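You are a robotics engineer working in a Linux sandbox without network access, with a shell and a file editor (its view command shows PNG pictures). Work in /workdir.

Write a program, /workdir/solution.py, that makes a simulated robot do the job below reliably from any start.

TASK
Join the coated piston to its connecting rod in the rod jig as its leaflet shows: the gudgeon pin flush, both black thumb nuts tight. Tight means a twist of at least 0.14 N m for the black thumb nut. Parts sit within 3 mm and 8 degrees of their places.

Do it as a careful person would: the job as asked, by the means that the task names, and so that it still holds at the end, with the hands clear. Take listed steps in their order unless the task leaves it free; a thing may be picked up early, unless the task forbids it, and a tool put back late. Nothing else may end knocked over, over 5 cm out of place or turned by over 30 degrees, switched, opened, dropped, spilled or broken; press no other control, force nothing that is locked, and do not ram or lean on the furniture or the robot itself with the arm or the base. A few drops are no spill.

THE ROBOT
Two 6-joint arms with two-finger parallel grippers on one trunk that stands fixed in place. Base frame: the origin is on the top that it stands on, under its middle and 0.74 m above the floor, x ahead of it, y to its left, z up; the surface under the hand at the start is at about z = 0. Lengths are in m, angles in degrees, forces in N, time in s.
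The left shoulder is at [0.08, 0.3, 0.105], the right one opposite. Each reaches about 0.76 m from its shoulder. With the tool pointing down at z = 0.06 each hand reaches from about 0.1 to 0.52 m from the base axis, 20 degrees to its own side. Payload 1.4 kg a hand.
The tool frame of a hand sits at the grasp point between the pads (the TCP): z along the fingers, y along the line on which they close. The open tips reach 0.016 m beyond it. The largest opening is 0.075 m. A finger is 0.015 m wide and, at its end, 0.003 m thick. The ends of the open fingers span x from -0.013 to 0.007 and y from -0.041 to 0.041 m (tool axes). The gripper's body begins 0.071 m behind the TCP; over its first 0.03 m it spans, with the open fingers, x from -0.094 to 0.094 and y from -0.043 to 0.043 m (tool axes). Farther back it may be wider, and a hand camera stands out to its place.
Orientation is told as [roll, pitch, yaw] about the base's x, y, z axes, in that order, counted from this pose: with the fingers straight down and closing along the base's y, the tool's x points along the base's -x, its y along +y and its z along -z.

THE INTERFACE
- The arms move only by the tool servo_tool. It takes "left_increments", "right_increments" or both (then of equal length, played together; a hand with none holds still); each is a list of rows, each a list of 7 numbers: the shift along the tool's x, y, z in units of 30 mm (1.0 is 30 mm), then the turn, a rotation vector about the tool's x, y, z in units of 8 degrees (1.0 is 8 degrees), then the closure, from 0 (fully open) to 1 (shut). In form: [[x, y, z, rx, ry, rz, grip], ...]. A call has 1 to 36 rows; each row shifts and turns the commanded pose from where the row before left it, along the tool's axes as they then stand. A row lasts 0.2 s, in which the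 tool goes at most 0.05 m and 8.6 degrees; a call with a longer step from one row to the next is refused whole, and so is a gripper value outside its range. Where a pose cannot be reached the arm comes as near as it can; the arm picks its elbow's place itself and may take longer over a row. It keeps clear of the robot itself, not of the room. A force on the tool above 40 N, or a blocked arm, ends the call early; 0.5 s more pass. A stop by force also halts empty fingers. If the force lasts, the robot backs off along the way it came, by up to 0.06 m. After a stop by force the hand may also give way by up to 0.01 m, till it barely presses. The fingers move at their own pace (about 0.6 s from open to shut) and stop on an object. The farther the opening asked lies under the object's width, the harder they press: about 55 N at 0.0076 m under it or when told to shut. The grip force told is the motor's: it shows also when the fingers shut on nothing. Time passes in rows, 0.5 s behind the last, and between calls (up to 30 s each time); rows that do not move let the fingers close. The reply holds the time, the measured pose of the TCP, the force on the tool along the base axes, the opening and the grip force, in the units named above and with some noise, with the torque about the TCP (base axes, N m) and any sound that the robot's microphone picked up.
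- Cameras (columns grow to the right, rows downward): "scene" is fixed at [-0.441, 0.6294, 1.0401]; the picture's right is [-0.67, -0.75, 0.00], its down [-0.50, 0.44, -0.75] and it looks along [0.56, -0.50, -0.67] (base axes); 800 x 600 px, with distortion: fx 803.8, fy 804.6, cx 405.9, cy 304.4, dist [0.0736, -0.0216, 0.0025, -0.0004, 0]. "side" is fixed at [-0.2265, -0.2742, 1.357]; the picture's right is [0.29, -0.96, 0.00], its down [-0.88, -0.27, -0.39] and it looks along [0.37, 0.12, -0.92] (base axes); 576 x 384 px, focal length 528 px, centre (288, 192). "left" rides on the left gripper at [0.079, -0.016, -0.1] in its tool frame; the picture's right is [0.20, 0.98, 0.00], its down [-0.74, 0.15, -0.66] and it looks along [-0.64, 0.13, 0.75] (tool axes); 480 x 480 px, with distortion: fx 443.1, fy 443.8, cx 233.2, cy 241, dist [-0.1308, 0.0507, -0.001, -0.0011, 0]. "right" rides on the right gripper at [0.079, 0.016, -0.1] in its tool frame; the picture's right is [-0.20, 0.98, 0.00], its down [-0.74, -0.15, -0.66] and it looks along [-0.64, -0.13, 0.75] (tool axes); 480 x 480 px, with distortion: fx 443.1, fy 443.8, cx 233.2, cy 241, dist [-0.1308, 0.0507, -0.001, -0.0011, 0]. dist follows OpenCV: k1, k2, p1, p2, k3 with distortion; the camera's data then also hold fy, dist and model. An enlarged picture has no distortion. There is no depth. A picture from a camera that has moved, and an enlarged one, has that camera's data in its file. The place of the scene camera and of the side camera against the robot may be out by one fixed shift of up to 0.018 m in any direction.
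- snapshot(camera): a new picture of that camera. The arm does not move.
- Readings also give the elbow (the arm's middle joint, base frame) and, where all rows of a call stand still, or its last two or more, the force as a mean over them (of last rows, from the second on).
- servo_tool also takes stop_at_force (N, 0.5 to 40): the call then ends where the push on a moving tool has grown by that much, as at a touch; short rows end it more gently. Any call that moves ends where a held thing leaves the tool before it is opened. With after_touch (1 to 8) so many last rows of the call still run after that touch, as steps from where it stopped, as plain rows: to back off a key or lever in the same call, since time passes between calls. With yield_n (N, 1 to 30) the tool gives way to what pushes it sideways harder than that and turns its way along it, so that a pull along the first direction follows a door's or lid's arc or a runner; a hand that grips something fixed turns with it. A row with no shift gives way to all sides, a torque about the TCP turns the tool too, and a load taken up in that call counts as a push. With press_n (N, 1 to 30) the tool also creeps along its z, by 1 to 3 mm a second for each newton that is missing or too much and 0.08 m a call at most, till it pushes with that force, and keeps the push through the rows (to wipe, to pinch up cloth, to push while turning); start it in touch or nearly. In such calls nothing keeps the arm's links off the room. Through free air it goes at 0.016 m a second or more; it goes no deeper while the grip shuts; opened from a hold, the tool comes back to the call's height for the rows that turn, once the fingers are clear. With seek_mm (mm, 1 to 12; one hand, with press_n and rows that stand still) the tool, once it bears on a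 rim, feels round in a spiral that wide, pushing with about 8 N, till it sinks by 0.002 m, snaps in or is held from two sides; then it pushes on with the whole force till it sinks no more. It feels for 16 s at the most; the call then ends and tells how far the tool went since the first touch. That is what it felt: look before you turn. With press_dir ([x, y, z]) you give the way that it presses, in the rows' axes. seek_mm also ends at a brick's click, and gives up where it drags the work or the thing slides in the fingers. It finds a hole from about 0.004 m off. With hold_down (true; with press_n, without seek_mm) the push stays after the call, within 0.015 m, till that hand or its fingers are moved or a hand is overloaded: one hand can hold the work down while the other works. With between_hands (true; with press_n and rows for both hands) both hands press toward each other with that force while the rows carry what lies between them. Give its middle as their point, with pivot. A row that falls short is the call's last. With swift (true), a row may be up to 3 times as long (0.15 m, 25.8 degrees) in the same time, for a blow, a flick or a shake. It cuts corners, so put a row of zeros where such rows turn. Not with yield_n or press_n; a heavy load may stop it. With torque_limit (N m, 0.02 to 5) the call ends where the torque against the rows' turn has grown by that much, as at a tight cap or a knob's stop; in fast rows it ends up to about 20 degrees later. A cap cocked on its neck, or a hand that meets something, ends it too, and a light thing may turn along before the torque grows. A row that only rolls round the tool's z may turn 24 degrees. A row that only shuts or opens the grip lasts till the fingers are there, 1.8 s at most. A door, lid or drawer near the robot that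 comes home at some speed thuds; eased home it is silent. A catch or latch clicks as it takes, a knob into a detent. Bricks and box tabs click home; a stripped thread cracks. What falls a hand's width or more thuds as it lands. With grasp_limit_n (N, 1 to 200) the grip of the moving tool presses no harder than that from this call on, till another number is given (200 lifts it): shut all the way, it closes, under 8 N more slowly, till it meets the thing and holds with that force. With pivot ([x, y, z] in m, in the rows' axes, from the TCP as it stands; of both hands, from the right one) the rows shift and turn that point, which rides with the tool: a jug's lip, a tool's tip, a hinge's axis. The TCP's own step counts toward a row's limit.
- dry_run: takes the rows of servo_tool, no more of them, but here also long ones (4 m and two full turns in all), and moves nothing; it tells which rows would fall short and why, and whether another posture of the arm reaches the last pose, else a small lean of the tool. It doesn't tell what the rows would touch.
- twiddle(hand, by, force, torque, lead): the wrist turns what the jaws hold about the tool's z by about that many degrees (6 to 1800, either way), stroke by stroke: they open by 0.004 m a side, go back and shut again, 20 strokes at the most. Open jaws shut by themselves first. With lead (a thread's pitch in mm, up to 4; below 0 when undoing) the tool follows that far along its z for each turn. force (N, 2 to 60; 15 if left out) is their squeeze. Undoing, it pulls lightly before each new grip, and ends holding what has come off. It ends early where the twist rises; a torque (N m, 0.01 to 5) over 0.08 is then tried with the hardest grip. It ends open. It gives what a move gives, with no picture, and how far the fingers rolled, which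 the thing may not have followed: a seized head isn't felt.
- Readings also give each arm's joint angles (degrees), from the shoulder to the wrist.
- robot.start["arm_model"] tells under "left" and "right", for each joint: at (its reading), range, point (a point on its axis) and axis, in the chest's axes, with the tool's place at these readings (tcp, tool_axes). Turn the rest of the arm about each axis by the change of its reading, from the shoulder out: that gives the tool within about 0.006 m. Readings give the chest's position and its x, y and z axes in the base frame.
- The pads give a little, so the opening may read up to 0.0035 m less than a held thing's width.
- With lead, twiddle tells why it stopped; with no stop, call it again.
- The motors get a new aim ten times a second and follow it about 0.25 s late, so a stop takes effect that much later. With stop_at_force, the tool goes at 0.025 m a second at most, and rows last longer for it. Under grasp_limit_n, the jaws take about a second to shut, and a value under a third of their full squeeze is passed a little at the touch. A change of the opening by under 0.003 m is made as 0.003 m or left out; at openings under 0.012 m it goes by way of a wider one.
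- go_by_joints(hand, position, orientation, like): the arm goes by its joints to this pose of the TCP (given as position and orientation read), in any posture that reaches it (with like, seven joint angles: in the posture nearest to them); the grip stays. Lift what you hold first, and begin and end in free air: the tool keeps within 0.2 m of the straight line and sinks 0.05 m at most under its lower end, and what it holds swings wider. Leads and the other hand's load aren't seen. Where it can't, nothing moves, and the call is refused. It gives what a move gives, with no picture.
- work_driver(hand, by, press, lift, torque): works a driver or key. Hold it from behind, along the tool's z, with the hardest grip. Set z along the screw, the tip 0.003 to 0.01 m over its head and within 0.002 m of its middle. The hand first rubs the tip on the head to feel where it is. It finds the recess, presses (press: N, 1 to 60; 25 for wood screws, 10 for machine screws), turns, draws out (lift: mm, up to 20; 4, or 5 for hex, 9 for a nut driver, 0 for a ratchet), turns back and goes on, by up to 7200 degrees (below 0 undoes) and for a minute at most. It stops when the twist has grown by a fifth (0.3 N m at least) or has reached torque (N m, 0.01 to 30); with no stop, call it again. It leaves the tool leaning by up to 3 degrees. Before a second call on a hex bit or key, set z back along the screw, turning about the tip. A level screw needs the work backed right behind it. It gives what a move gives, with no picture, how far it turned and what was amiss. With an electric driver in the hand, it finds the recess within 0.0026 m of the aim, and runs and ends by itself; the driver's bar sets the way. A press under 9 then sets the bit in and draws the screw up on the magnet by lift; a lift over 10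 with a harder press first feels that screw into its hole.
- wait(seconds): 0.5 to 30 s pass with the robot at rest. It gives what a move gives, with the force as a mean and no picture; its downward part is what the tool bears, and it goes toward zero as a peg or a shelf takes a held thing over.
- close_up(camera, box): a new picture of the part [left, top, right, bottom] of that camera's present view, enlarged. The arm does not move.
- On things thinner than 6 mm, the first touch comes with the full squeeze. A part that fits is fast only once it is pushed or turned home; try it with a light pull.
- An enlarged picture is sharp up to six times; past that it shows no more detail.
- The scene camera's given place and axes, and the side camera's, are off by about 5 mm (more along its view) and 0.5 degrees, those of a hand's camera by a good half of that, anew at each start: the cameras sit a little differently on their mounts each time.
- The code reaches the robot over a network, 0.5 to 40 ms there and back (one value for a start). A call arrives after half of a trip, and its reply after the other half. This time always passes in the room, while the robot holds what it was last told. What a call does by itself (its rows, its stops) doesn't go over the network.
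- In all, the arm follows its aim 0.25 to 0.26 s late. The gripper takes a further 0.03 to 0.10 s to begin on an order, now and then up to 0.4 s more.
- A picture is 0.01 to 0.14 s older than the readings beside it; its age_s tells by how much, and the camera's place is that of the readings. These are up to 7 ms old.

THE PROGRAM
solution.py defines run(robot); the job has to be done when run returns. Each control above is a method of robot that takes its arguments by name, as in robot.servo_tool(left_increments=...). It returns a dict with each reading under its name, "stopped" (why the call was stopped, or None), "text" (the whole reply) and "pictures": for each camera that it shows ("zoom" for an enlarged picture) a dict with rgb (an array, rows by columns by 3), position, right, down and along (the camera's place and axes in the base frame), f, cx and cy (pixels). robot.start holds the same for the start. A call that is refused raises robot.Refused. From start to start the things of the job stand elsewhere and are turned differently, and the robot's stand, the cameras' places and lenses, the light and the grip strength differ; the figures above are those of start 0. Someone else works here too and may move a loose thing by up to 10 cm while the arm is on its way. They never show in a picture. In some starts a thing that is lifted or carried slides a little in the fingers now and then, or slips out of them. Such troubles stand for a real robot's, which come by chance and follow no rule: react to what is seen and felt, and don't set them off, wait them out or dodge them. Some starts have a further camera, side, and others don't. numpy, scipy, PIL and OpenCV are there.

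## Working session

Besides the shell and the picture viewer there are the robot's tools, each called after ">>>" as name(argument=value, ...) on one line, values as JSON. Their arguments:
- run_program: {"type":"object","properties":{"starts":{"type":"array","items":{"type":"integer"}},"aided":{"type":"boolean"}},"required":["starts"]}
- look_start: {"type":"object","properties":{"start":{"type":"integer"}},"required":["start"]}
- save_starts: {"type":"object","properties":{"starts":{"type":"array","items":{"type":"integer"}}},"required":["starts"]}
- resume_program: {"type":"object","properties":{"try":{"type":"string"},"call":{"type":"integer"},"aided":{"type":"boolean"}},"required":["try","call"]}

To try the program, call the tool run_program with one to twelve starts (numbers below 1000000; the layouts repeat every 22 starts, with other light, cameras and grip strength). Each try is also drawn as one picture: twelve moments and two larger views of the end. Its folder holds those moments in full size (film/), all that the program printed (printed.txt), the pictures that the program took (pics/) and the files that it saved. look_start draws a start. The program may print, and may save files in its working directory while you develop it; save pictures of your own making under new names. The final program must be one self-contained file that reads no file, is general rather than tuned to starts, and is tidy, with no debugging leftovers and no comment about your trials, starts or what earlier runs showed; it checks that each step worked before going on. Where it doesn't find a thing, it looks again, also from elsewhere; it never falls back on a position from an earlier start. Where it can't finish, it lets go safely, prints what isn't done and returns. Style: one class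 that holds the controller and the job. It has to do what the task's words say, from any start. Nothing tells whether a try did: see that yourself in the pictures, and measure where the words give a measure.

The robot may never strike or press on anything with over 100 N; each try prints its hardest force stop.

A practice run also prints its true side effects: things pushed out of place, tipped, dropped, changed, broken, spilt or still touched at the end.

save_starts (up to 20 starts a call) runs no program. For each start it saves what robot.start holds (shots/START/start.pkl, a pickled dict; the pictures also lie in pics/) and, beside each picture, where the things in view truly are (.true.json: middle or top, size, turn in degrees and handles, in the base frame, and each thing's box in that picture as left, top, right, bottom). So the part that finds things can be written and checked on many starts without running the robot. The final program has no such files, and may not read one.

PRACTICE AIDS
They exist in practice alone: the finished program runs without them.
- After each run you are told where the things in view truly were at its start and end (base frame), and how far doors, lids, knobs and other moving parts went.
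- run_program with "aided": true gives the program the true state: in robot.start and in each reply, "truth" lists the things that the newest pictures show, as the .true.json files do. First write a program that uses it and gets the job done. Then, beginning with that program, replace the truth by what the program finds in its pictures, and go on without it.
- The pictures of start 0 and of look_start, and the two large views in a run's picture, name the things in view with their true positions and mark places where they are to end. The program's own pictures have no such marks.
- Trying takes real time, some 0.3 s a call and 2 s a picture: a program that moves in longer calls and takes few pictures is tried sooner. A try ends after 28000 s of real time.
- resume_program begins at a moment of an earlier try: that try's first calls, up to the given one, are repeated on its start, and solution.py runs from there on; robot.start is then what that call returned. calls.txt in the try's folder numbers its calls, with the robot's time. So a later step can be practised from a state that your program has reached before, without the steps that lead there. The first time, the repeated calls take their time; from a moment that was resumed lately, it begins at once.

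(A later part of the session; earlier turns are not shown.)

```bash
cd /workdir && cat src/i_hands.py
```

```text
    # ------------------------------------------------------------ choosing a hold

    def ease(self, hand, tools):
        """How readily an arm takes some poses: above the table, far from its joints' ends, with the fingers pointing
        down, and unlike those with which the present step has gone wrong."""
        margins = self.margin(hand, backward(self.arms[hand].base, tools))
        ratings = 0.2 * np.minimum(margins, 15) - np.arccos(-tools[..., 2, 2].clip(-1, 1))
        for failed in self.arms[hand].failures:
            ratings -= np.sum(tools[..., :3, :3] * failed[:3, :3], axis=(-1, -2)) > 1 + 2 * np.cos(15 * DEG)
        lowest = (tools[..., 2, :3] @ HAND_CORNERS[hand].T).min(-1) + tools[..., 2, 3]
        return np.where((margins > 2) & (lowest > 0), ratings, -np.inf)

    def rate(self, hand, tools, stop, opening, obstacles, least):
        """How well a hand gets to each of some poses at a stop and away, either backing off or by the stop's move."""
        ways = [tools] + [way for share in (1, 0.5, 0.2)
                          for way in (frame(share * stop.move) @ tools, backed(tools, share * stop.back))]
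        ratings, room = self.ease(hand, np.array(ways)).min(0), np.full(len(tools), np.inf)
        for way in ways:
            left = np.isfinite(ratings) & (room > least)
            if left.any():
                joints = backward(self.arms[hand].base, way[left])
                room[left] = np.minimum(room[left], self.clearance(hand, joints, obstacles, opening, close=True))
        return np.where(room > least, ratings + np.minimum(0.65 * room / MM, 4), -np.inf)

    def best_hold(self, hand, part, holds, stops, obstacles, beaten):
        """Of some holds on a part, the best with which a hand gets to each stop and away again, or None.

        A stop is a pose of the part, the move that it leaves by, how far the empty hand backs off, the fingers' gap to
        the part and the room that they need. Each hold is first rated as if nothing were in the way, and checked only
        when that puts it ahead."""
        alike = KINDS[part.kind].alike
        tools = np.array([stop.pose @ alike @ holds.tools[:, None] for stop in stops])
        ratings, checked = self.ease(hand, tools) + 4, np.zeros(tools.shape[:3], bool)
        while True:
            totals = holds.merits + ratings.max(2).sum(0)
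            best = np.argmax(totals)
            if totals[best] <= beaten:
                return None
            turns = ratings[:, best].argmax(1)
            pending = [k for k, turn in enumerate(turns) if not checked[k, best, turn]]
            if not pending:
                return Record(hand=hand, part=part, stops=stops, rating=totals[best], width=holds.widths[best],
                              tools=alike[turns] @ holds.tools[best])
            k = pending[-1]
            hopes = holds.merits[:, None] + ratings[k] + np.delete(ratings, k, axis=0).max(2).sum(0)[:, None]
            hopes[checked[k]] = -np.inf
            batch = np.argsort(-hopes, axis=None)[:100]
            batch = np.unravel_index(batch[hopes.flat[batch] > beaten - 1e-9], hopes.shape)
            opening = holds.widths[batch[0]].max() + 2 * stops[k].gap
            ratings[k][batch] = self.rate(hand, tools[k][batch], stops[k], opening, obstacles, stops[k].room)
            checked[k][batch] = True

    def surroundings(self, *without):
        """For each hand, what it has to keep from, but for some parts, while the other one is parked."""
        return {hand: self.obstacles(hand, 7 * MM, without, arm_bodies(other, self.arms[other].base, PARKED, WIDEST))
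                for hand, other in OTHER.items()}

    def choose(self, part, holds, courses, surroundings):
        """The best hand and hold for a part, on the best of some courses of stops, or None."""
        best = None
        for hand, stops in product(HANDS, courses):
            best = self.best_hold(hand, part, holds, stops, surroundings[hand], best.rating if best else 0) or best
        return best

    def seat(self, step, gap=0.0, mate=None):
        """Where a step's part has to go, or a gap short of that, going by where one of its mates is."""
        mate = self.placed[mate or step.gates[-1].mate]
        guide = self.placed.get(GUIDES.get(mate.kind), mate)
        axes = guide.pose @ inverse(guide.place)
        return frame(mate.pose[:3, 3] - carry(axes, mate.place[:3, 3])) @ axes @ frame(step.way * gap) @ step.place

    def table_stop(self, pose):
        return Record(pose=pose, move=EZ * LIFT, back=BACK_OFF, gap=PICK_GAP, room=ROOMS[0], step=None)

    def jig_stop(self, step, gap):
        pose = self.seat(step, gap)
        move = self.seat(step, step.run)[:3, 3] - pose[:3, 3]
        return Record(pose=pose, move=move, back=step.back, gap=RELEASE_GAP, room=ROOMS[0], step=step)

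    def plan(self, part, start, goals, surroundings):
        """The best hand, hold and way to take a part from one stop to any of some in the jig, or None."""
        return self.choose(part, setting_grasps(part.kind), [[start, goal] for goal in goals], surroundings)

    def free_poses(self, part, rests):
        """Poses in which a part could lie on a free spot of the table, the roomier and more central ones rather first."""
        cells = self.table_cells(0.17)
        bodies = [*self.room.values(), *self.trunk(), *self.things(part)]
        room = distance_field(body_points(bodies, 4 * MM), 0.1)(cells + 5 * MM * EZ) - part.shape.radius
        merits = np.minimum(room, 0.04) - 0.2 * np.linalg.norm(cells - [0.26, -0.04, 0], axis=1)
        while rests and (room > 0.012).any():
            spot = cells[np.argmax(np.where(room > 0.012, merits + self.rng.normal(0, 0.015, len(cells)), -np.inf))]
            yield on_table(part.shape, turned(EZ, self.rng.uniform(0, 360)) @ rests[self.rng.integers(len(rests))], spot)

    def plan_leg(self, part, start, poses, surroundings):
        """The best plan for moving a part to one of some poses on the table, or None. It turns by a right angle at most."""
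        poses = [release_pose(part.kind, pose, start.pose) for pose in poses]
        poses = [pose for pose in poses if nearest_up(part.kind, [start.pose], pose)[2] > 0]
        for fall in FALLS.get(part.kind, [0]):
            courses = [[start, self.table_stop(frame(EZ * fall * MM) @ pose)] for pose in poses]
            plan = self.choose(part, grasps(part.kind, True), courses, surroundings)
            if plan:
                return plan
        return None

    def plan_relay(self, part, start, goals):
        """A plan to put a part down in a handy pose, from which it can be taken to a goal; failing that, in one from which
        it can be taken to a handy pose, or at all."""
        kind, surroundings, handy, options = KINDS[part.kind], self.surroundings(part), [], []
        for pose in islice(self.free_poses(part, kind.rests * 2 + kind.rare[-1:]), 90):
            onward = self.plan(part, self.table_stop(pose), goals, surroundings)
            leg = onward and self.plan_leg(part, start, [pose], surroundings)
            handy += [pose] if onward else []
            options += [(leg.rating + 2 * onward.rating, len(options), leg)] if leg else []
            if len(options) > 4 or len(handy) > 20:
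                break
        if options:
            return max(options)[2]
        for pose in islice(self.free_poses(part, kind.rests + kind.rare), 150):
            leg = self.plan_leg(part, start, [pose], surroundings)
            if leg:
                onward = self.plan_leg(part, self.table_stop(pose), handy[:6], surroundings)
                options.append((leg.rating + 2 * onward.rating if onward else 0, len(options), leg))
            if sum(option[0] > 0 for option in options) > 2:
                break
        return max(options)[2] if options else None

    def open_up(self, part, holds, stops):
        """The best plan for getting to one of some stops, or None.

        Loose parts that are in the way are moved aside first. Where it is tight even so, the stops ask for less room."""
        courses = [[stop] for stop in stops]
        for room in ROOMS:
            for stop in stops:
                stop.room = room
            for _ in range(4):
                others = [each for each in self.loose() if each is not part and not self.in_jig(each)]
                free = self.choose(part, holds, courses, self.surroundings(part, *others))
                plan = free and self.choose(part, holds, courses, self.surroundings(part))
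                if not free or (plan and plan.rating > free.rating - 2.5):
                    break
                stop = free.stops[0]
                tools = [frame(share * stop.move) @ stop.pose @ free.tools[0] for share in (0, 1)]
                if not self.move_aside(others, [body for tool in tools for body in hand_bodies(tool, free.width)]):
                    break
            if plan:
                return plan
        return None

    def clear_way(self, part, stops):
        """Moves aside those loose parts that lie in or near a part's way into the jig."""
        bodies = [(part.shape, frame(share * stop.move) @ stop.pose) for stop in stops for share in np.linspace(0, 1, 9)]
        distances = distance_field(body_points(bodies, 2 * MM), 2 * BERTH)
        for other in self.loose():
            room = np.inf if other is part else distances(body_points([(other.shape, other.pose)], 2 * MM)).min()
            if room < BERTH and not self.move_aside([other], bodies) and room < ROOMS[0]:
                raise Trouble('the %s lies in the way' % other.kind)

    def move_aside(self, parts, bodies):
        """Moves that one of some parts away which lies nearest to some bodies; tells whether there was a way to."""
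        errand, distances = self.errand, cKDTree(body_points(bodies, 6 * MM)).query
        part = min(parts, key=lambda each: distances(carry(each.pose, each.shape.points))[0].min())
        for rests in (KINDS[part.kind].rests, KINDS[part.kind].rare):
            poses = (pose for pose in islice(self.free_poses(part, rests), 200) if distances(pose[:3, 3])[0] > 0.1)
            leg = self.plan_leg(part, self.table_stop(part.pose), islice(poses, 12), self.surroundings(part))
            if leg:
                self.pick(leg)
                self.put_down(leg.hand, leg.stops[1].pose)
                self.errand = errand
                return True
        return False

    # ------------------------------------------------------------ taking a part and putting it down

    def go(self, hand, tool):
        joints = backward(self.arms[hand].base, tool)
        if self.margin(hand, joints) < -1 or not self.travel(hand, joints):
            raise Trouble('the %s hand found no way' % hand)

    def cramped(self, plan):
        """Tells whether a closer look has shown a part to lie so that the planned hold on it has no room."""
        part, stop, grasp = plan.part, plan.stops[0], plan.tools[0]
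        if np.linalg.norm(pose_twist(inverse(stop.pose @ grasp) @ part.pose @ grasp) / spread(2, 3)) < 1:
            return False
        joints, obstacles = backward(self.arms[plan.hand].base, part.pose @ grasp), self.surroundings(part)[plan.hand]
        return self.clearance(plan.hand, joints[None], obstacles, plan.width + 2 * PICK_GAP, close=True)[0] < 0.6 * MM

    def spun(self, hand, part):
        """Tells whether a part with a round outline fits a closer look better in another turn about its axis, and if so
        takes that turn for it."""
        pivot = frame(carry(part.pose, part.shape.middle), part.pose[:3, :3])
        view = self.picture(hand, pivot[:3, 3], 2 * part.shape.radius + 0.05)
        poses = [part.pose @ turned(EZ, yaw) for yaw in (0, *range(20, 170, 10))]
        scores = [fit([view], [(part.shape, pose)], self.things(part), pivot, spread(1, (1, 1, 5)), (5, 3)).score
                  for pose in poses]
        if max(scores) < scores[0] + 0.03:
            return False
        part.pose = poses[np.argmax(scores)]
        self.unsettle(part, 1, [1, 1, 5], pivot[:3, :3])
        return True

    def pick(self, plan):
        """Takes a part as planned, watching it on the way in, and lifts it."""
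        hand, part, grasp, arm = plan.hand, plan.part, plan.tools[0], self.arms[plan.hand]
        self.errand = plan
        self.park(OTHER[hand])
        self.set_grip(hand, plan.width + 2 * PICK_GAP)
        self.go(hand, backed(part.pose @ grasp, BACK_OFF))
        self.unsettle(part, [2, 2, 0], [0, 0, 3])
        for length in (BACK_OFF, 18 * MM, 0):
            goal = backed(part.pose @ grasp, length)
            if length < BACK_OFF:
                self.shift(hand, backed(goal, 3 * MM * (length == 0)))
                self.settle(hand, goal, goal[:3, 3], spread(1.0 if length == 0 else 2.0, 1.2), length > 0)
            if not self.look_at(hand, part) and length:
                raise Trouble('the %s is not where it was' % part.kind)
            if length and (self.cramped(plan) or part.kind == 'piston' and self.spun(hand, part)):
                self.errand = None
                raise Trouble('the %s does not lie as it seemed to' % part.kind)
        for tolerance in (spread(0.7, 0.8), spread(2, 1.5)):
            self.settle(hand, part.pose @ grasp, self.tool(hand)[:3, 3], tolerance, False)
        if np.linalg.norm((part.pose @ grasp - self.tool(hand))[:3, 3]) > 4 * MM:
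            raise Trouble('the hand was held up on its way to the %s' % part.kind)
        self.set_grip(hand, 0, grasp_limit_n=KINDS[part.kind].squeeze)
        hold = inverse(self.tool(hand)) @ part.pose
        pinched = carry(hold, grasp[:3, 3])
        upright = rotation(np.cross(hold[:3, :3] @ grasp[:3, 1], EY))
        hold = frame(pinched * [1, 0, 1], upright) @ frame(-pinched) @ hold
        arm.load, arm.hold, arm.width, arm.misses = part, hold @ grasp @ inverse(plan.tools[1]), plan.width, 0
        self.note(self.readings)
        self.unsettle(part, [1.5, 0.7, 1.5], [1.5, 3, 1.5], self.tool(hand)[:3, :3], anew=True)
        self.check_grip(hand)
        self.shift(hand, frame(plan.stops[0].move) @ self.tool(hand))
        self.check_grip(hand)
        self.look_at(hand, part)

    def holds(self, hand):
        return -4.5 * MM < self.arms[hand].opening - self.arms[hand].width < 3 * MM

    def check_grip(self, hand):
        if not self.holds(hand):
            raise Trouble('the %s is not in the hand' % self.arms[hand].load.kind)

    def check_hold(self, hand, step):
        """Checks that a part which has slid in the fingers can still be set in."""
        arm = self.arms[hand]
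        if np.abs(pose_twist(arm.hold @ self.errand.tools[1]) / spread(2.5, 5)).max() > 1:
            obstacles, stop = self.surroundings(arm.load)[hand], self.jig_stop(step, step.drop)
            tools = self.aim(hand, step, step.drop)[None]
            if self.rate(hand, tools, stop, arm.width + 2 * RELEASE_GAP, obstacles, 0.6 * MM)[0] == -np.inf:
< truncated lines 251-508 >
...), view.pose[:3, 3]), np.linspace(-4.5, 4.5, 91) * MM
        ends = gaps[:, None, None] * step.way + np.sign(eye[1]) * PIN_END * MM * EY
        hole, face = (tones_at(view, carry(seat, ends + radius * MM * CIRCLE)) for radius in (3.8, 5.5))
        contrasts, slant = (face - hole).mean(1), angle_between(np.abs(eye), EY)
        if contrasts.max() < max(0.4, 1.2 * contrasts[0], 1.2 * contrasts[-1]) or not 30 < slant < 72:
            return False
        part.pose = self.seat(step, gaps[np.argmax(contrasts)])
        self.unsettle(part, 0.3, 0.5, anew=True)
        return True

    def level(self, hand, step, stance):
        """The gap that the pin has if it touches the fingertips."""
        return (self.seat(step) - self.tool(hand) @ inverse(stance))[:3, 3] @ self.inward(step)

    def push(self, hand, part, step, stance):
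        """Drives the pin before the fingertips; tells whether it came nearly flush."""
        gap, force = self.gap(part, step, PUSH_GATE), SHOVE
        for _ in range(15):
            self.watch(self.placed['piston'])
            level = self.level(hand, step, stance)
            if level < NEARLY_FLUSH + MM or force > HARDEST_SHOVE:
                break
            free, tips = level > gap + 6 * MM, (self.tool(hand) @ inverse(stance))[:3, 3]
            goal = self.seat(step, max(NEARLY_FLUSH, gap + 3 * MM if free else level - 4 * MM)) @ stance
            if not self.advance(hand, goal, tips, 2 * PUSH_GATE.fit, free, self.inward(step), force * (not free)):
                force += SHOVE
            gap = min(gap, self.level(hand, step, stance))
            part.pose = self.seat(step, gap)
            self.jostle_mates()
        return level < NEARLY_FLUSH + MM

    def tap(self, hand, part, step, stance):
        """Drives the pin on pulse by pulse, till the other hand sees its far end come flush."""
        for _ in range(30):
            self.jostle_mates()
            seen, level = self.gauge(OTHER[hand], part, step), self.level(hand, step, stance)
            gap = self.gap(part, step, PUSH_GATE) if seen else level - 0.3 * MM
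            astray = self.error(hand, self.seat(step, level) @ stance, part.pose[:3, 3], 4 * PUSH_GATE.fit)
            if gap < FLUSH / 2 or level < -3 * MM or np.linalg.norm(astray) > 1.5:
                break
            goal = self.seat(step, level - np.clip(max(gap, level - 2.5 * MM) / 2, 0.5 * MM, 1.5 * MM))
            self.settle(hand, goal @ stance, goal[:3, 3], spread((2, 0.25, 2), (2, 5, 6)), tries=1)
            part.pose = self.seat(step, min(gap, level))

    def find_pin(self, part, step):
        """Sights the pin in its bore, or gauges it if it is nearly flush; tells whether it was there."""
        if abs(self.gap(part, step, PUSH_GATE)) > 4 * MM:
            found = self.watch(part)
        else:
            found = any(self.post_gauger(hand, [], step) and self.gauge(OTHER[hand], part, step) for hand in HANDS)
        self.unsettle(part, [0, 1.5 * (not found), 0], 0, self.jig.pose[:3, :3])
        return found or self.inspect(part, PUSH_GATE)

    def push_home(self, part, ways):
        """Pushes the pin in, from whichever side it stands out, till it is flush."""
        for tolerance in np.linspace(FLUSH, 2 * FLUSH, 7):
            if not self.find_pin(part, ways[0]):
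                raise Trouble('the pin was lost from sight')
            gap, step = max(((self.gap(part, step, PUSH_GATE), step) for step in ways), key=lambda each: each[0])
            if gap < tolerance:
                return
            stop = self.jig_stop(step, 3.5 * MM)
            stop.move, stop.back, stop.gap = stop.move * (gap + 0.012) / step.run, 0, 0
            plan = self.open_up(part, pushes(), [stop])
            if not plan:
                break
            hand, stance = plan.hand, plan.tools[0]
            tools = [self.seat(step, level) @ stance for level in (0, gap + 0.012)]
            self.park(OTHER[hand])
            self.go(hand, backed(tools[1], 0.02))
            self.set_grip(hand, PUSH_OPENING)
            self.shift(hand, tools[1])
            self.post_gauger(hand, tools, step)
            if self.push(hand, part, step, stance):
                self.tap(hand, part, step, stance)
            self.shift(hand, tools[1], 3 * MM, False)
        raise Trouble('the pin could not be pushed flush')

    # ------------------------------------------------------------ the nuts

    def plan_stroke(self, part, step):
        """The hand with the longest stroke for a nut on its stud, and the tool's poses along it in its seat's axes."""
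        options, rolls = [], np.array([turned(EZ, -angle) for angle in range(0, 360, 6)])
        for hand, obstacles in self.surroundings(part).items():
            for grasp, merit in zip(NUT_GRASPS.tools, NUT_GRASPS.merits):
                stop = Record(move=EZ * (THREAD_START + 3 * MM), back=0)
                free = np.isfinite(self.rate(hand, self.seat(step) @ rolls @ grasp, stop, NUT_OPENING, obstacles, MM))
                for first in np.flatnonzero(free & ~np.roll(free, 1)):
                    count = np.argmin(np.roll(free, -first))
                    options.append((count + 4 * merit, hand, np.roll(rolls, -first, axis=0)[1:count - 1] @ grasp))
        options = [option for option in options if len(option[2]) > 5]
        if not options:
            raise Trouble('the %s cannot be turned' % step.name)
        return max(options, key=lambda option: option[0])[1:]

    def turn_nut(self, hand, tools):
        """Takes a nut, turns it through the tool's poses and lets go; tells whether it got tight on the way."""
        arm = self.arms[hand]
        self.set_grip(hand, 0, grasp_limit_n=NUT_SQUEEZE)
        held = abs(arm.opening - 19 * MM) < 3 * MM
        tight = held and not self.glide(hand, backward(arm.base, tools[1:]), False, torque_limit=TIGHT)
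        tight = tight and 'torque' in str(self.readings['stopped']) and abs(arm.opening - 19 * MM) < 3 * MM
        self.set_grip(hand, NUT_OPENING)
        if not held:
            raise Trouble('the nut is not between the fingers')
        return tight

    def straddle(self, hand, part, step, stroke):
        """Brings the open fingers down round a nut, at a pose of its stroke that can be reached from above."""
        def poses(height):
            return self.seat(step, self.gap(part, step, step.gates[0]) + height) @ stroke

        margins = self.margin(hand, backward(self.arms[hand].base, poses(OVER_NUT)))
        entry = np.argmax(np.minimum(margins, 3) + np.abs(poses(0)[:, :3, 1] @ self.jig.pose[:3, 1]))
        self.park(OTHER[hand])
        self.set_grip(hand, NUT_OPENING)
        self.go(hand, poses(OVER_NUT)[entry])
        self.post_watcher(hand, poses(0)[::3], part, part.pose, step.gates[0])
        self.watch(part)
        self.settle(hand, poses(OVER_NUT)[entry], part.pose[:3, 3], spread(1.5, 2))
        self.shift(hand, poses(3 * MM)[entry], 3 * MM, False)
        return poses(0)

    def screw_down(self, part, step):
        """Turns a nut down its stud till it is seated and has stopped two strokes in a row by its twist.

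        Each stroke is aimed between the stud and the stud's place in the jig, which keeps the rod upright."""
        hand, stroke = self.plan_stroke(part, step)
        arm, gate, lifted, stops = self.arms[hand], step.gates[0], frame(EZ * 3 * MM), 0
        tools = self.straddle(hand, part, step, stroke)
        for _ in range(STROKES):
            here = np.argmax(tools[:, :3, 0] @ self.tool(hand)[:3, 0])
            self.glide_afresh(hand, backward(arm.base, np.r_[lifted @ tools[here:0:-1], tools[:1]]))
            self.jostle_mates()
            self.unsettle(part, [0.3, 0.3, 0.6], 0.5)
            self.watch(part)
            gap = self.gap(part, step, gate)
            if not self.entered(part, step):
                break
            seat = self.seat(step, gap, 'jig')
            seat[:3, 3] += (self.seat(step, gap) - seat)[:3, 3] * [0.5, 0.5, 1]
            tools = seat @ stroke
            self.settle(hand, tools[0], carry(seat, part.shape.middle), spread(1.2, 1.5), False, 8)
            if np.linalg.norm((tools[0] - self.tool(hand))[:3, 3]) > 6 * MM:
                raise Trouble('the hand was held up at the %s' % step.name)
            stops = stops + 1 if self.turn_nut(hand, tools) and gap < 1.5 * MM else 0
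            if stops == 2:
                return self.shift(hand, lifted @ self.tool(hand), 3 * MM, False)
        raise Trouble('the %s did not get tight' % step.name)

    # ------------------------------------------------------------ the steps

    def loose(self, kind=None):
        return [part for part in self.parts if kind in (None, part.kind) and part.place is None and part.pose is not None]

    def plan_pick(self, parts, goals):
        """A plan to take one of some parts to a goal, or else by way of the table, or None."""
        plans = [self.plan(part, self.table_stop(part.pose), goals, self.surroundings(part)) for part in parts]
        for part in parts:
            start = self.table_stop(part.pose)
            if not any(plans) and self.open_up(part, grasps(part.kind, True), [start]):
                plans = [self.plan(part, start, goals, self.surroundings(part)) or self.plan_relay(part, start, goals)]
        return max(filter(None, plans), key=lambda plan: plan.rating, default=None)

    def fetch(self, ways):
        """Takes a part for a step in a hold that it can be set in with: one that lies in the jig, or the right way up."""
        kind, goals = ways[0].kind, [self.jig_stop(step, step.drop) for step in ways]
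        if any(part.kind == kind for part in self.missing()):
            raise Trouble('a %s was not found' % kind)
        merits = [3 * self.in_jig(part) + nearest_up(kind, [ways[0].place], part.pose)[2] for part in self.loose(kind)]
        parts = [part for part, merit in zip(self.loose(kind), merits) if merit > max(merits) - 0.5]
        self.errand = Record(part=parts[0], stops=[], tools=[])
        self.clear_way(parts[0], goals)
        if self.open_up(parts[0], setting_grasps(kind), goals):
            for plan in islice(iter(lambda: self.plan_pick(parts, goals), None), LEGS):
                self.pick(plan)
                if plan.stops[1].step:
                    return plan
                self.put_down(plan.hand, plan.stops[1].pose)
        raise Trouble('no way was found to take the %s' % ways[0].name)

    def in_jig(self, part, pose=None):
        x, y, z = carry(inverse(self.jig.pose) @ (part.pose if pose is None else pose), part.shape.middle)
        return abs(x) < 0.045 and abs(y) < 0.03 + 0.05 * (z > 0.035)

    def entered(self, part, step):
        """Tells whether a part is in its place, or, if it is the pin or a nut, on its way there."""
        gap = self.gap(part, step, step.gates[-1])
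        aside = np.linalg.norm(part.pose[:3, 3] - self.seat(step, max(gap, 0))[:3, 3])
        if part.kind == 'nut':
            return gap < STUD_GATE.contact and aside < 4 * MM
        if part.kind == 'pin':
            return gap < 40 * MM and aside < 10 * MM and abs(part.pose[:3, 1] @ self.inward(step)) > np.cos(15 * DEG)
        return self.sits(part, step)

    def attempt(self, ways):
        begun = [(part, step) for part, step in product(self.loose(ways[0].kind), ways) if self.entered(part, step)]
        if begun:
            part, step = begun[0]
            self.errand = Record(part=part, stops=[], tools=[])
            if part.kind == 'pin':
                part.pose = self.seat(step, self.gap(part, step, PUSH_GATE))
        else:
            plan = self.fetch(ways)
            part, step = plan.part, plan.stops[1].step
            self.carry_to(plan.hand, self.seat(step, step.run))
            self.set_in(plan.hand, step)
        if part.kind == 'pin':
            self.push_home(part, ways)
        if part.kind == 'nut':
            self.screw_down(part, step)
        self.confirm(part, step)

    def empty_hands(self):
        """Puts back what a hand still holds, with the other one out of its way, and parks both."""
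        for hand in sorted(HANDS, key=lambda hand: self.arms[hand].load is not None):
            arm = self.arms[hand]
            if arm.load and self.holds(hand):
                step = self.errand.stops[1].step
                if step and self.in_jig(arm.load):
                    out = self.seat(step, step.run) - self.seat(step, self.gap(arm.load, step, step.gates[-1]))
                    self.shift(hand, frame(out[:3, 3]) @ self.tool(hand), 3 * MM, False)
                self.park(OTHER[hand])
                self.lay_down(hand)
            elif arm.load:
                self.release(hand)
            elif self.clearance(hand, self.joints(hand)[None], self.obstacles(hand), arm.opening)[0] < 5 * MM:
                self.shift(hand, backed(self.tool(hand), BACK_OFF), 3 * MM, False)
            self.park(hand)
        for hand in HANDS:
            self.park(hand)

    def shows_at(self, part, pose, step):
        """Tells whether a part can be seen at about some pose in the jig; if not, it counts as missing."""
        part.pose = pose
        self.unsettle(part, 2, 3, anew=True)
        if not self.inspect(part, step.gates[-1]):
            part.pose = None
        for hand in HANDS:
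            self.park(hand)
        return part.pose is not None

    def regroup(self, ways):
        """After a mishap: empties the hands and finds the part that was being handled anew.

        It is looked for where it was last, then on the table, and then in its place, into which it may have fallen."""
        self.empty_hands()
        errand = self.errand
        if not errand or errand.part.place is not None:
            return self.recover()
        for stop, tool in zip(errand.stops, errand.tools):
            self.arms[errand.hand].failures.append(stop.pose @ tool)
        part, last = errand.part, errand.last if errand.part.pose is None else errand.part.pose
        self.errand = Record(part=part, last=last, stops=[], tools=[])
        inside, part.pose = self.in_jig(part, last), None
        if not (inside and self.shows_at(part, last, ways[0])):
            self.recover(last[:3, 3])
        if inside and part.pose is None and part.kind != 'pin':
            self.shows_at(part, self.seat(ways[0]), ways[0])

    def do(self, ways):
        """Carries out a step, starting afresh where something goes wrong; tells whether it is done.

        Where it keeps going wrong, the step before it is gone over as well."""
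        self.errand = None
        for attempt in range(ATTEMPTS):
            try:
                if attempt:
                    self.regroup(ways)
                if attempt % 3 == 2 and not self.go_over_last():
                    break
                self.attempt(ways)
                return True
            except self.mishaps as trouble:
                print('At the %s: %s.' % (ways[0].name, trouble))
        return False
```

```bash
cd /workdir && sed -n 248,512p src/i_hands.py
```

```text
            obstacles, stop = self.surroundings(arm.load)[hand], self.jig_stop(step, step.drop)
            tools = self.aim(hand, step, step.drop)[None]
            if self.rate(hand, tools, stop, arm.width + 2 * RELEASE_GAP, obstacles, 0.6 * MM)[0] == -np.inf:
                raise Trouble('the %s has slid in the fingers' % arm.load.kind)

    def carry_to(self, hand, pose):
        """Takes the held part through the air to a pose; it may slide in the fingers on the way."""
        arm = self.arms[hand]
        self.go(hand, pose @ inverse(arm.hold))
        self.check_grip(hand)
        self.unsettle(arm.load, [1, 0.2, 1], [0.5, 2, 0.5], self.tool(hand)[:3, :3])
        if self.look_at(hand, arm.load) is False and self.find_load(hand):
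            self.take_bearings(hand)
            self.look_at(hand, arm.load)

    def find_load(self, hand):
        """Looks for the held part farther off, where it may have slid and swung to; tells whether it was there."""
        arm, part, tips = self.arms[hand], self.arms[hand].load, self.tool(hand) @ frame(EZ * FINGER[0][0] * MM)
        view = self.picture(hand, carry(part.pose, part.shape.middle), 2 * part.shape.radius + 0.07)
        held, shifts = inverse(tips) @ part.pose, np.array(list(product((-8, 0, 8), [0], (0, 8, 16, 24)))) * MM
        slides = [frame(shift) @ turned(EY, angle) for shift, angle in product(shifts, (-15, 0, 15))]
        best = search(view, part.shape, tips @ slides @ held, self.things(part), LEANING, 5 * MM, 6)[0]
        slide = inverse(tips) @ best.pose @ inverse(held)
        if best.score < LEAST_SCORE + 0.1 or angle_between(slide[:3, 1], EY) > 8:
            return False
        middle, turn = carry(held, part.shape.middle), turned(EY, rotation_vector(slide)[1] / DEG)
        slide = frame((carry(slide, middle) - carry(turn, middle)) * [1, 0, 1]) @ turn
        arm.hold = inverse(self.tool(hand)) @ tips @ slide @ held
        self.note(self.readings)
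        self.unsettle(part, [2, 0.5, 2], [1, 4, 1], self.tool(hand)[:3, :3], anew=True)
        return True

    def release(self, hand, back=BACK_OFF):
        """Lets go of the load and backs off."""
        arm, part = self.arms[hand], self.arms[hand].load
        self.set_grip(hand, max(arm.width, arm.opening) + 2 * RELEASE_GAP)
        arm.load = None
        self.unsettle(part, [1, 1, 2], 2, anew=True)
        self.shift(hand, backed(self.tool(hand), back), 3 * MM, False)

    def put_down(self, hand, pose):
        arm, part = self.arms[hand], self.arms[hand].load
        self.carry_to(hand, frame(EZ * LIFT) @ pose)
        for height in (12 * MM, 4 * MM):
            self.shift(hand, frame(EZ * height) @ pose @ inverse(arm.hold))
        self.settle(hand, pose @ inverse(arm.hold), pose[:3, 3], spread((3, 3, 0.8), 1.5), False, 8)
        if part.pose[2, 3] > pose[2, 3] + 8 * MM:
            raise Trouble('the %s was held up on its way down' % part.kind)
        self.release(hand)
        pose = tipped(part.kind, part.pose, KINDS[part.kind].rests + KINDS[part.kind].rare, 30)
        self.found(part, pose, carry(pose, part.shape.middle) + EZ)
        if not self.look_at(hand, part):
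            raise Trouble('the %s did not stay where it was put' % part.kind)

    def lay_down(self, hand):
        """Puts the held part back where it lay, or else on a free spot, as gently as its hold allows."""
        arm, part, home = self.arms[hand], self.arms[hand].load, self.errand.stops[0].pose
        kind, obstacles, held = KINDS[part.kind], self.surroundings(part)[hand], [frame(axes=part.pose[:3, :3])]
        options = [(kind.rests, 0), (kind.rests, 5), (kind.rare, 0), (kind.rests, 15), (held, 0)]
        spots = (frame(EZ * height * MM) @ pose for rests, height in options
                 for pose in islice(self.free_poses(part, rests), 40))
        for pose in chain([] if self.in_jig(part, home) else [home], spots):
            poses, opening = pose @ kind.alike, arm.width + 2 * RELEASE_GAP
            ratings = self.rate(hand, poses @ inverse(arm.hold), self.table_stop(pose), opening, obstacles, MM)
            if np.isfinite(ratings).any():
                return self.put_down(hand, poses[np.argmax(ratings)])
        raise Trouble('no spot was found for the %s' % part.kind)

    # ------------------------------------------------------------ bringing a part to its place

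    def aim(self, hand, step, gap, mate=None):
        """The tool's pose that has the held part a gap short of its place."""
        return self.seat(step, gap, mate) @ inverse(self.arms[hand].hold)

    def gap(self, part, step, gate):
        """How far a part is short of its place."""
        seat = self.seat(step, 0, gate.mate)
        return (carry(part.pose, gate.point) - carry(seat, gate.point)) @ seat[:3, :3] @ step.place[:3, :3].T @ step.way

    def stand_ins(self, hand, tools):
        """An arm's bodies with its tool at each of some poses, and as it is."""
        arm = self.arms[hand]
        postures = backward(arm.base, np.array([*tools, self.tool(hand)]))
        return [arm_bodies(hand, arm.base, joints, arm.opening) for joints in postures if np.isfinite(joints).all()]

    def post(self, hand, point, others, cost):
        """Brings a hand's camera, clear of some bodies, to that view of a point whose eye costs least, near by if it can."""
        arm = self.arms[hand]
        for distances in ((0.19, 0.3), (0.3, 0.42)):
            options = self.viewpoints(hand, point, distances, (0, 55), 8000, others)[:120]
            order = np.argsort([cost(eye) for eye in (forward(arm.base, options) @ arm.mount)[:, :3, 3]])
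            if any(self.travel(hand, joints) and self.take_bearings(hand) for joints in options[order[:4]]):
                return True
        return False

    def post_watcher(self, hand, tools, part, pose, gate):
        """Brings the other hand's camera to where it adds most to what is known of how a part stands to a gate.

        The part will be at a pose then and the hand at the first of some poses, all of which the camera keeps clear of."""
        worker = self.stand_ins(hand, tools)
        shown, mates = (part.shape, pose), [(each.shape, each.pose) for each in self.placed.values()]
        middle, point, scales = carry(pose, part.shape.middle), carry(pose, gate.point), self.scales(gate.fit)
        effects = self.thing_effects(part, point) - self.thing_effects(self.placed[gate.mate], point)
        known = np.linalg.inv(effects @ self.doubt @ effects.T + np.diag(0.2 * gate.fit ** 2))

        def cost(eye):
            view = imagined_view(eye, middle, 2 * part.shape.radius + 0.05)
            left = blur(view, [shown], worker[0] + mates, point) + blur(view, mates, worker[0] + [shown], point)
            return np.trace(scales @ np.linalg.inv(known + np.linalg.inv(left)) @ scales.T)

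        return self.post(OTHER[hand], middle, sum(worker, [shown]), cost)

    def watch_gate(self, hand, step, gate):
        final = self.aim(hand, step, step.drop)
        tools = [self.aim(hand, step, gate.contact + HOVER), final, backed(final, step.back)]
        self.post_watcher(hand, tools, self.arms[hand].load, self.seat(step, gate.contact + HOVER), gate)
        self.follow(hand, False)

    def mates(self, part=None):
        return [each for each in self.placed.values() if each is not self.jig and each is not part]

    def watch(self, part, hands=HANDS):
        """Sights a part and those that are in place; tells whether a camera found it, or None if none could show it."""
        found = [self.look_at(hand, part, self.mates(part)) for hand in hands]
        return max((each for each in found if each is not None), default=None)

    def inspect(self, part, gate):
        """Sights a part in the jig with both hands, each from where it sees most."""
        for hand in HANDS:
            self.post_watcher(hand, [], part, part.pose, gate)
        return self.watch(part)

    def jostle_mates(self, kept=0.95):
        for mate in self.mates():
            self.jostle(mate, kept)

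    def follow(self, hand, touching):
        """Sights the held part and its mates again; where they may have touched, all of them may have moved."""
        arm, part = self.arms[hand], self.arms[hand].load
        self.unsettle(part, np.array([0.1, 0.03, 0.1]) * (1 + 2 * touching), 0.15 + 0.3 * touching, self.tool(hand)[:3, :3])
        if touching:
            self.jostle_mates()
        self.check_grip(hand)
        found = self.watch(part, [hand, OTHER[hand]])
        arm.misses = 0 if found else arm.misses + (found is not None)
        if arm.misses > 2:
            raise Trouble('the %s was lost from sight' % part.kind)

    def steer(self, hand, step, gate, gap, nudge=np.zeros(3)):
        """The tool's goal for a gap, nudged aside where the fit is close, and where the gate's point is now."""
        aside = self.jig.pose[:3, :3] @ (nudge * gate.fit[:3] * (gate.fit[:3] < 0.75 * MM))
        return frame(aside) @ self.aim(hand, step, gap, gate.mate), carry(self.arms[hand].load.pose, gate.point)

    def inward(self, step):
        return -self.jig.pose[:3, :3] @ step.way

    def line_up(self, hand, step, gate, level, free, slack=1.0, nudge=np.zeros(3)):
        """Brings the held part to a level, its gap short of its place, and lines it up there as well as the arm can.

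        Where a part sticks that is no longer in free air, it is eased off and pushed on harder, a little aside."""
        def off(gap, tolerance):
            return np.linalg.norm(self.error(hand, *self.steer(hand, step, gate, gap, nudge), tolerance))

        part, force, wiggle, tries = self.arms[hand].load, SHOVE, 0, 0
        loose = np.maximum(gate.fit, spread(1.2, 1.2)) if free else 2 * gate.fit
        for _ in range(25):
            gap = self.gap(part, step, gate)
            tries += abs(gap - level) < HOVER
            if off(level, slack * gate.fit) < 1.4 or tries > (7 if free else 3) or force > HARDEST_SHOVE:
                return
            if (gap < gate.contact or not free) and off(gap, np.maximum(2 * loose, spread(5, 5))) > 1:
                raise Trouble('the %s has jammed' % step.name)
            if free and off(gap, loose) > 2.5 and gap > level + 3 * MM:
                self.settle(hand, *self.steer(hand, step, gate, gap), loose)
            elif free and gap > level + 6 * MM:
                self.shift(hand, self.aim(hand, step, max(gap - 0.03, level + 0.3 * (gap - level)), gate.mate), 3 * MM)
            else:
                goal = self.steer(hand, step, gate, max(level, gap - 4 * MM), nudge + wiggle)
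                tolerance, wiggle = slack * gate.fit if gap < level + 4 * MM else loose, 0
                if not self.advance(hand, *goal, tolerance, free, self.inward(step), force * (not free)):
                    force, wiggle = force + SHOVE, NUDGES[force // SHOVE] * (not free)
                    self.settle(hand, *self.steer(hand, step, gate, gap + HOVER, nudge + wiggle), gate.fit, False, 8)
            self.follow(hand, not free)
            self.check_hold(hand, step)

    def thread(self, hand, step, gate, free):
        """Lines the held part up at a gate and leads it through; where it lands on the rim, tries again a little aside."""
        part = self.arms[hand].load
        for nudge in NUDGES:
            self.line_up(hand, step, gate, gate.contact + HOVER, free, nudge=nudge)
            if self.gap(part, step, gate) > gate.contact + 3 * HOVER:
                break
            for force in [0] if free else [0, 2 * SHOVE]:
                goal = self.steer(hand, step, gate, gate.contact - 2 * ENTERED, nudge)
                self.advance(hand, *goal, 1.4 * gate.fit, False, self.inward(step), force)
                self.follow(hand, True)
                if self.gap(part, step, gate) < gate.contact - ENTERED:
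                    return
            self.check_hold(hand, step)
        raise Trouble('the %s did not go in' % step.name)

    def approach(self, hand, step, gate, free):
        """Brings the held part near a gate, and sights it there from two sides."""
        self.watch_gate(hand, step, gate)
        if self.gap(self.arms[hand].load, step, gate) > gate.contact + 4 * HOVER:
            self.line_up(hand, step, gate, gate.contact + 3 * HOVER, free, 2.5)
        self.watch_gate(hand, step, gate)
        self.check_hold(hand, step)

    def set_in(self, hand, step):
        """Leads the held part through its gates and lets it go."""
        part = self.arms[hand].load
        for gate in step.gates:
            self.approach(hand, step, gate, gate is step.gates[0])
            self.thread(hand, step, gate, gate is step.gates[0])
        self.line_up(hand, step, gate, step.drop, False, 2)
        if self.gap(part, step, gate) > step.drop + 2 * HOVER:
            raise Trouble('the %s did not go home' % step.name)
        if GUIDES.get(part.kind) == 'rod':
            self.line_up(hand, step, CENTRING, step.drop, False)
        self.release(hand, step.back)
        self.jostle_mates(0.8)
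        if step.way[2]:
            part.pose = frame(EZ * (THREAD_START * (part.kind == 'nut') - self.gap(part, step, gate))) @ part.pose

    def sits(self, part, step):
        """Tells whether a part is in its place, as far as is known."""
        limits = np.where(step.gates[-1].fit > 5 * DEG, np.pi, spread(2, 4))
        return np.abs(self.scales(limits) @ gap_at(part.pose[:3, 3], part.pose, self.seat(step))).max() < 1

    def confirm(self, part, step):
        """Checks that a part sits in its place; in doubt, from other sides too. The pin has just been gauged."""
        seen = (part.kind == 'pin' or self.watch(part)) and self.sits(part, step)
        if not seen and not (self.inspect(part, step.gates[-1]) and self.sits(part, step)):
            raise Trouble('the %s does not sit right' % step.name)
        part.place, self.placed[step.name], spot = step.place, part, part.pose[:3, 3]
        self.jostle(part, 0)
        part.pose[:3, 3] = spot
        self.watch(part)

    # ------------------------------------------------------------ the pin

    def post_gauger(self, hand, tools, step):
        """Brings the other hand's camera to where it sees all of its own end of the pin's bore, aslant."""
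        worker, seat = self.stand_ins(hand, tools), self.seat(step)
        outward = seat[:3, 1] * (1 if hand == 'right' else -1)
        end = seat[:3, 3] + 26 * MM * outward
        screens = worker[0] + [(each.shape, each.pose) for each in self.placed.values()]

        def cost(eye):
            view = imagined_view(eye, end, 0.1)
            rim = carry(inverse(view.pose), end + 12 * MM * CIRCLE @ seat[:3, :3].T)
            covered = hidden(view, rim, front_triangles(view, screens)).mean()
            return abs(angle_between(eye - end, outward) - 52) + 100 * (covered + np.linalg.norm(eye - end))

        return self.post(OTHER[hand], end, sum(worker, []), cost)

    def gauge(self, hand, part, step):
        """Finds where a nearly flush pin is in its bore, from its dark hole; tells whether a hand's camera showed that."""
        view, seat = self.enlarge(hand, part, self.mates(part)), self.seat(step)
        eye, gaps = carry(inverse(seat), view.pose[:3, 3]), np.linspace(-4.5, 4.5, 91) * MM
        ends = gaps[:, None, None] * step.way + np.sign(eye[1]) * PIN_END * MM * EY
        hole, face = (tones_at(view, carry(seat, ends + radius * MM * CIRCLE)) for radius in (3.8, 5.5))
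        contrasts, slant = (face - hole).mean(1), angle_between(np.abs(eye), EY)
        if contrasts.max() < max(0.4, 1.2 * contrasts[0], 1.2 * contrasts[-1]) or not 30 < slant < 72:
```

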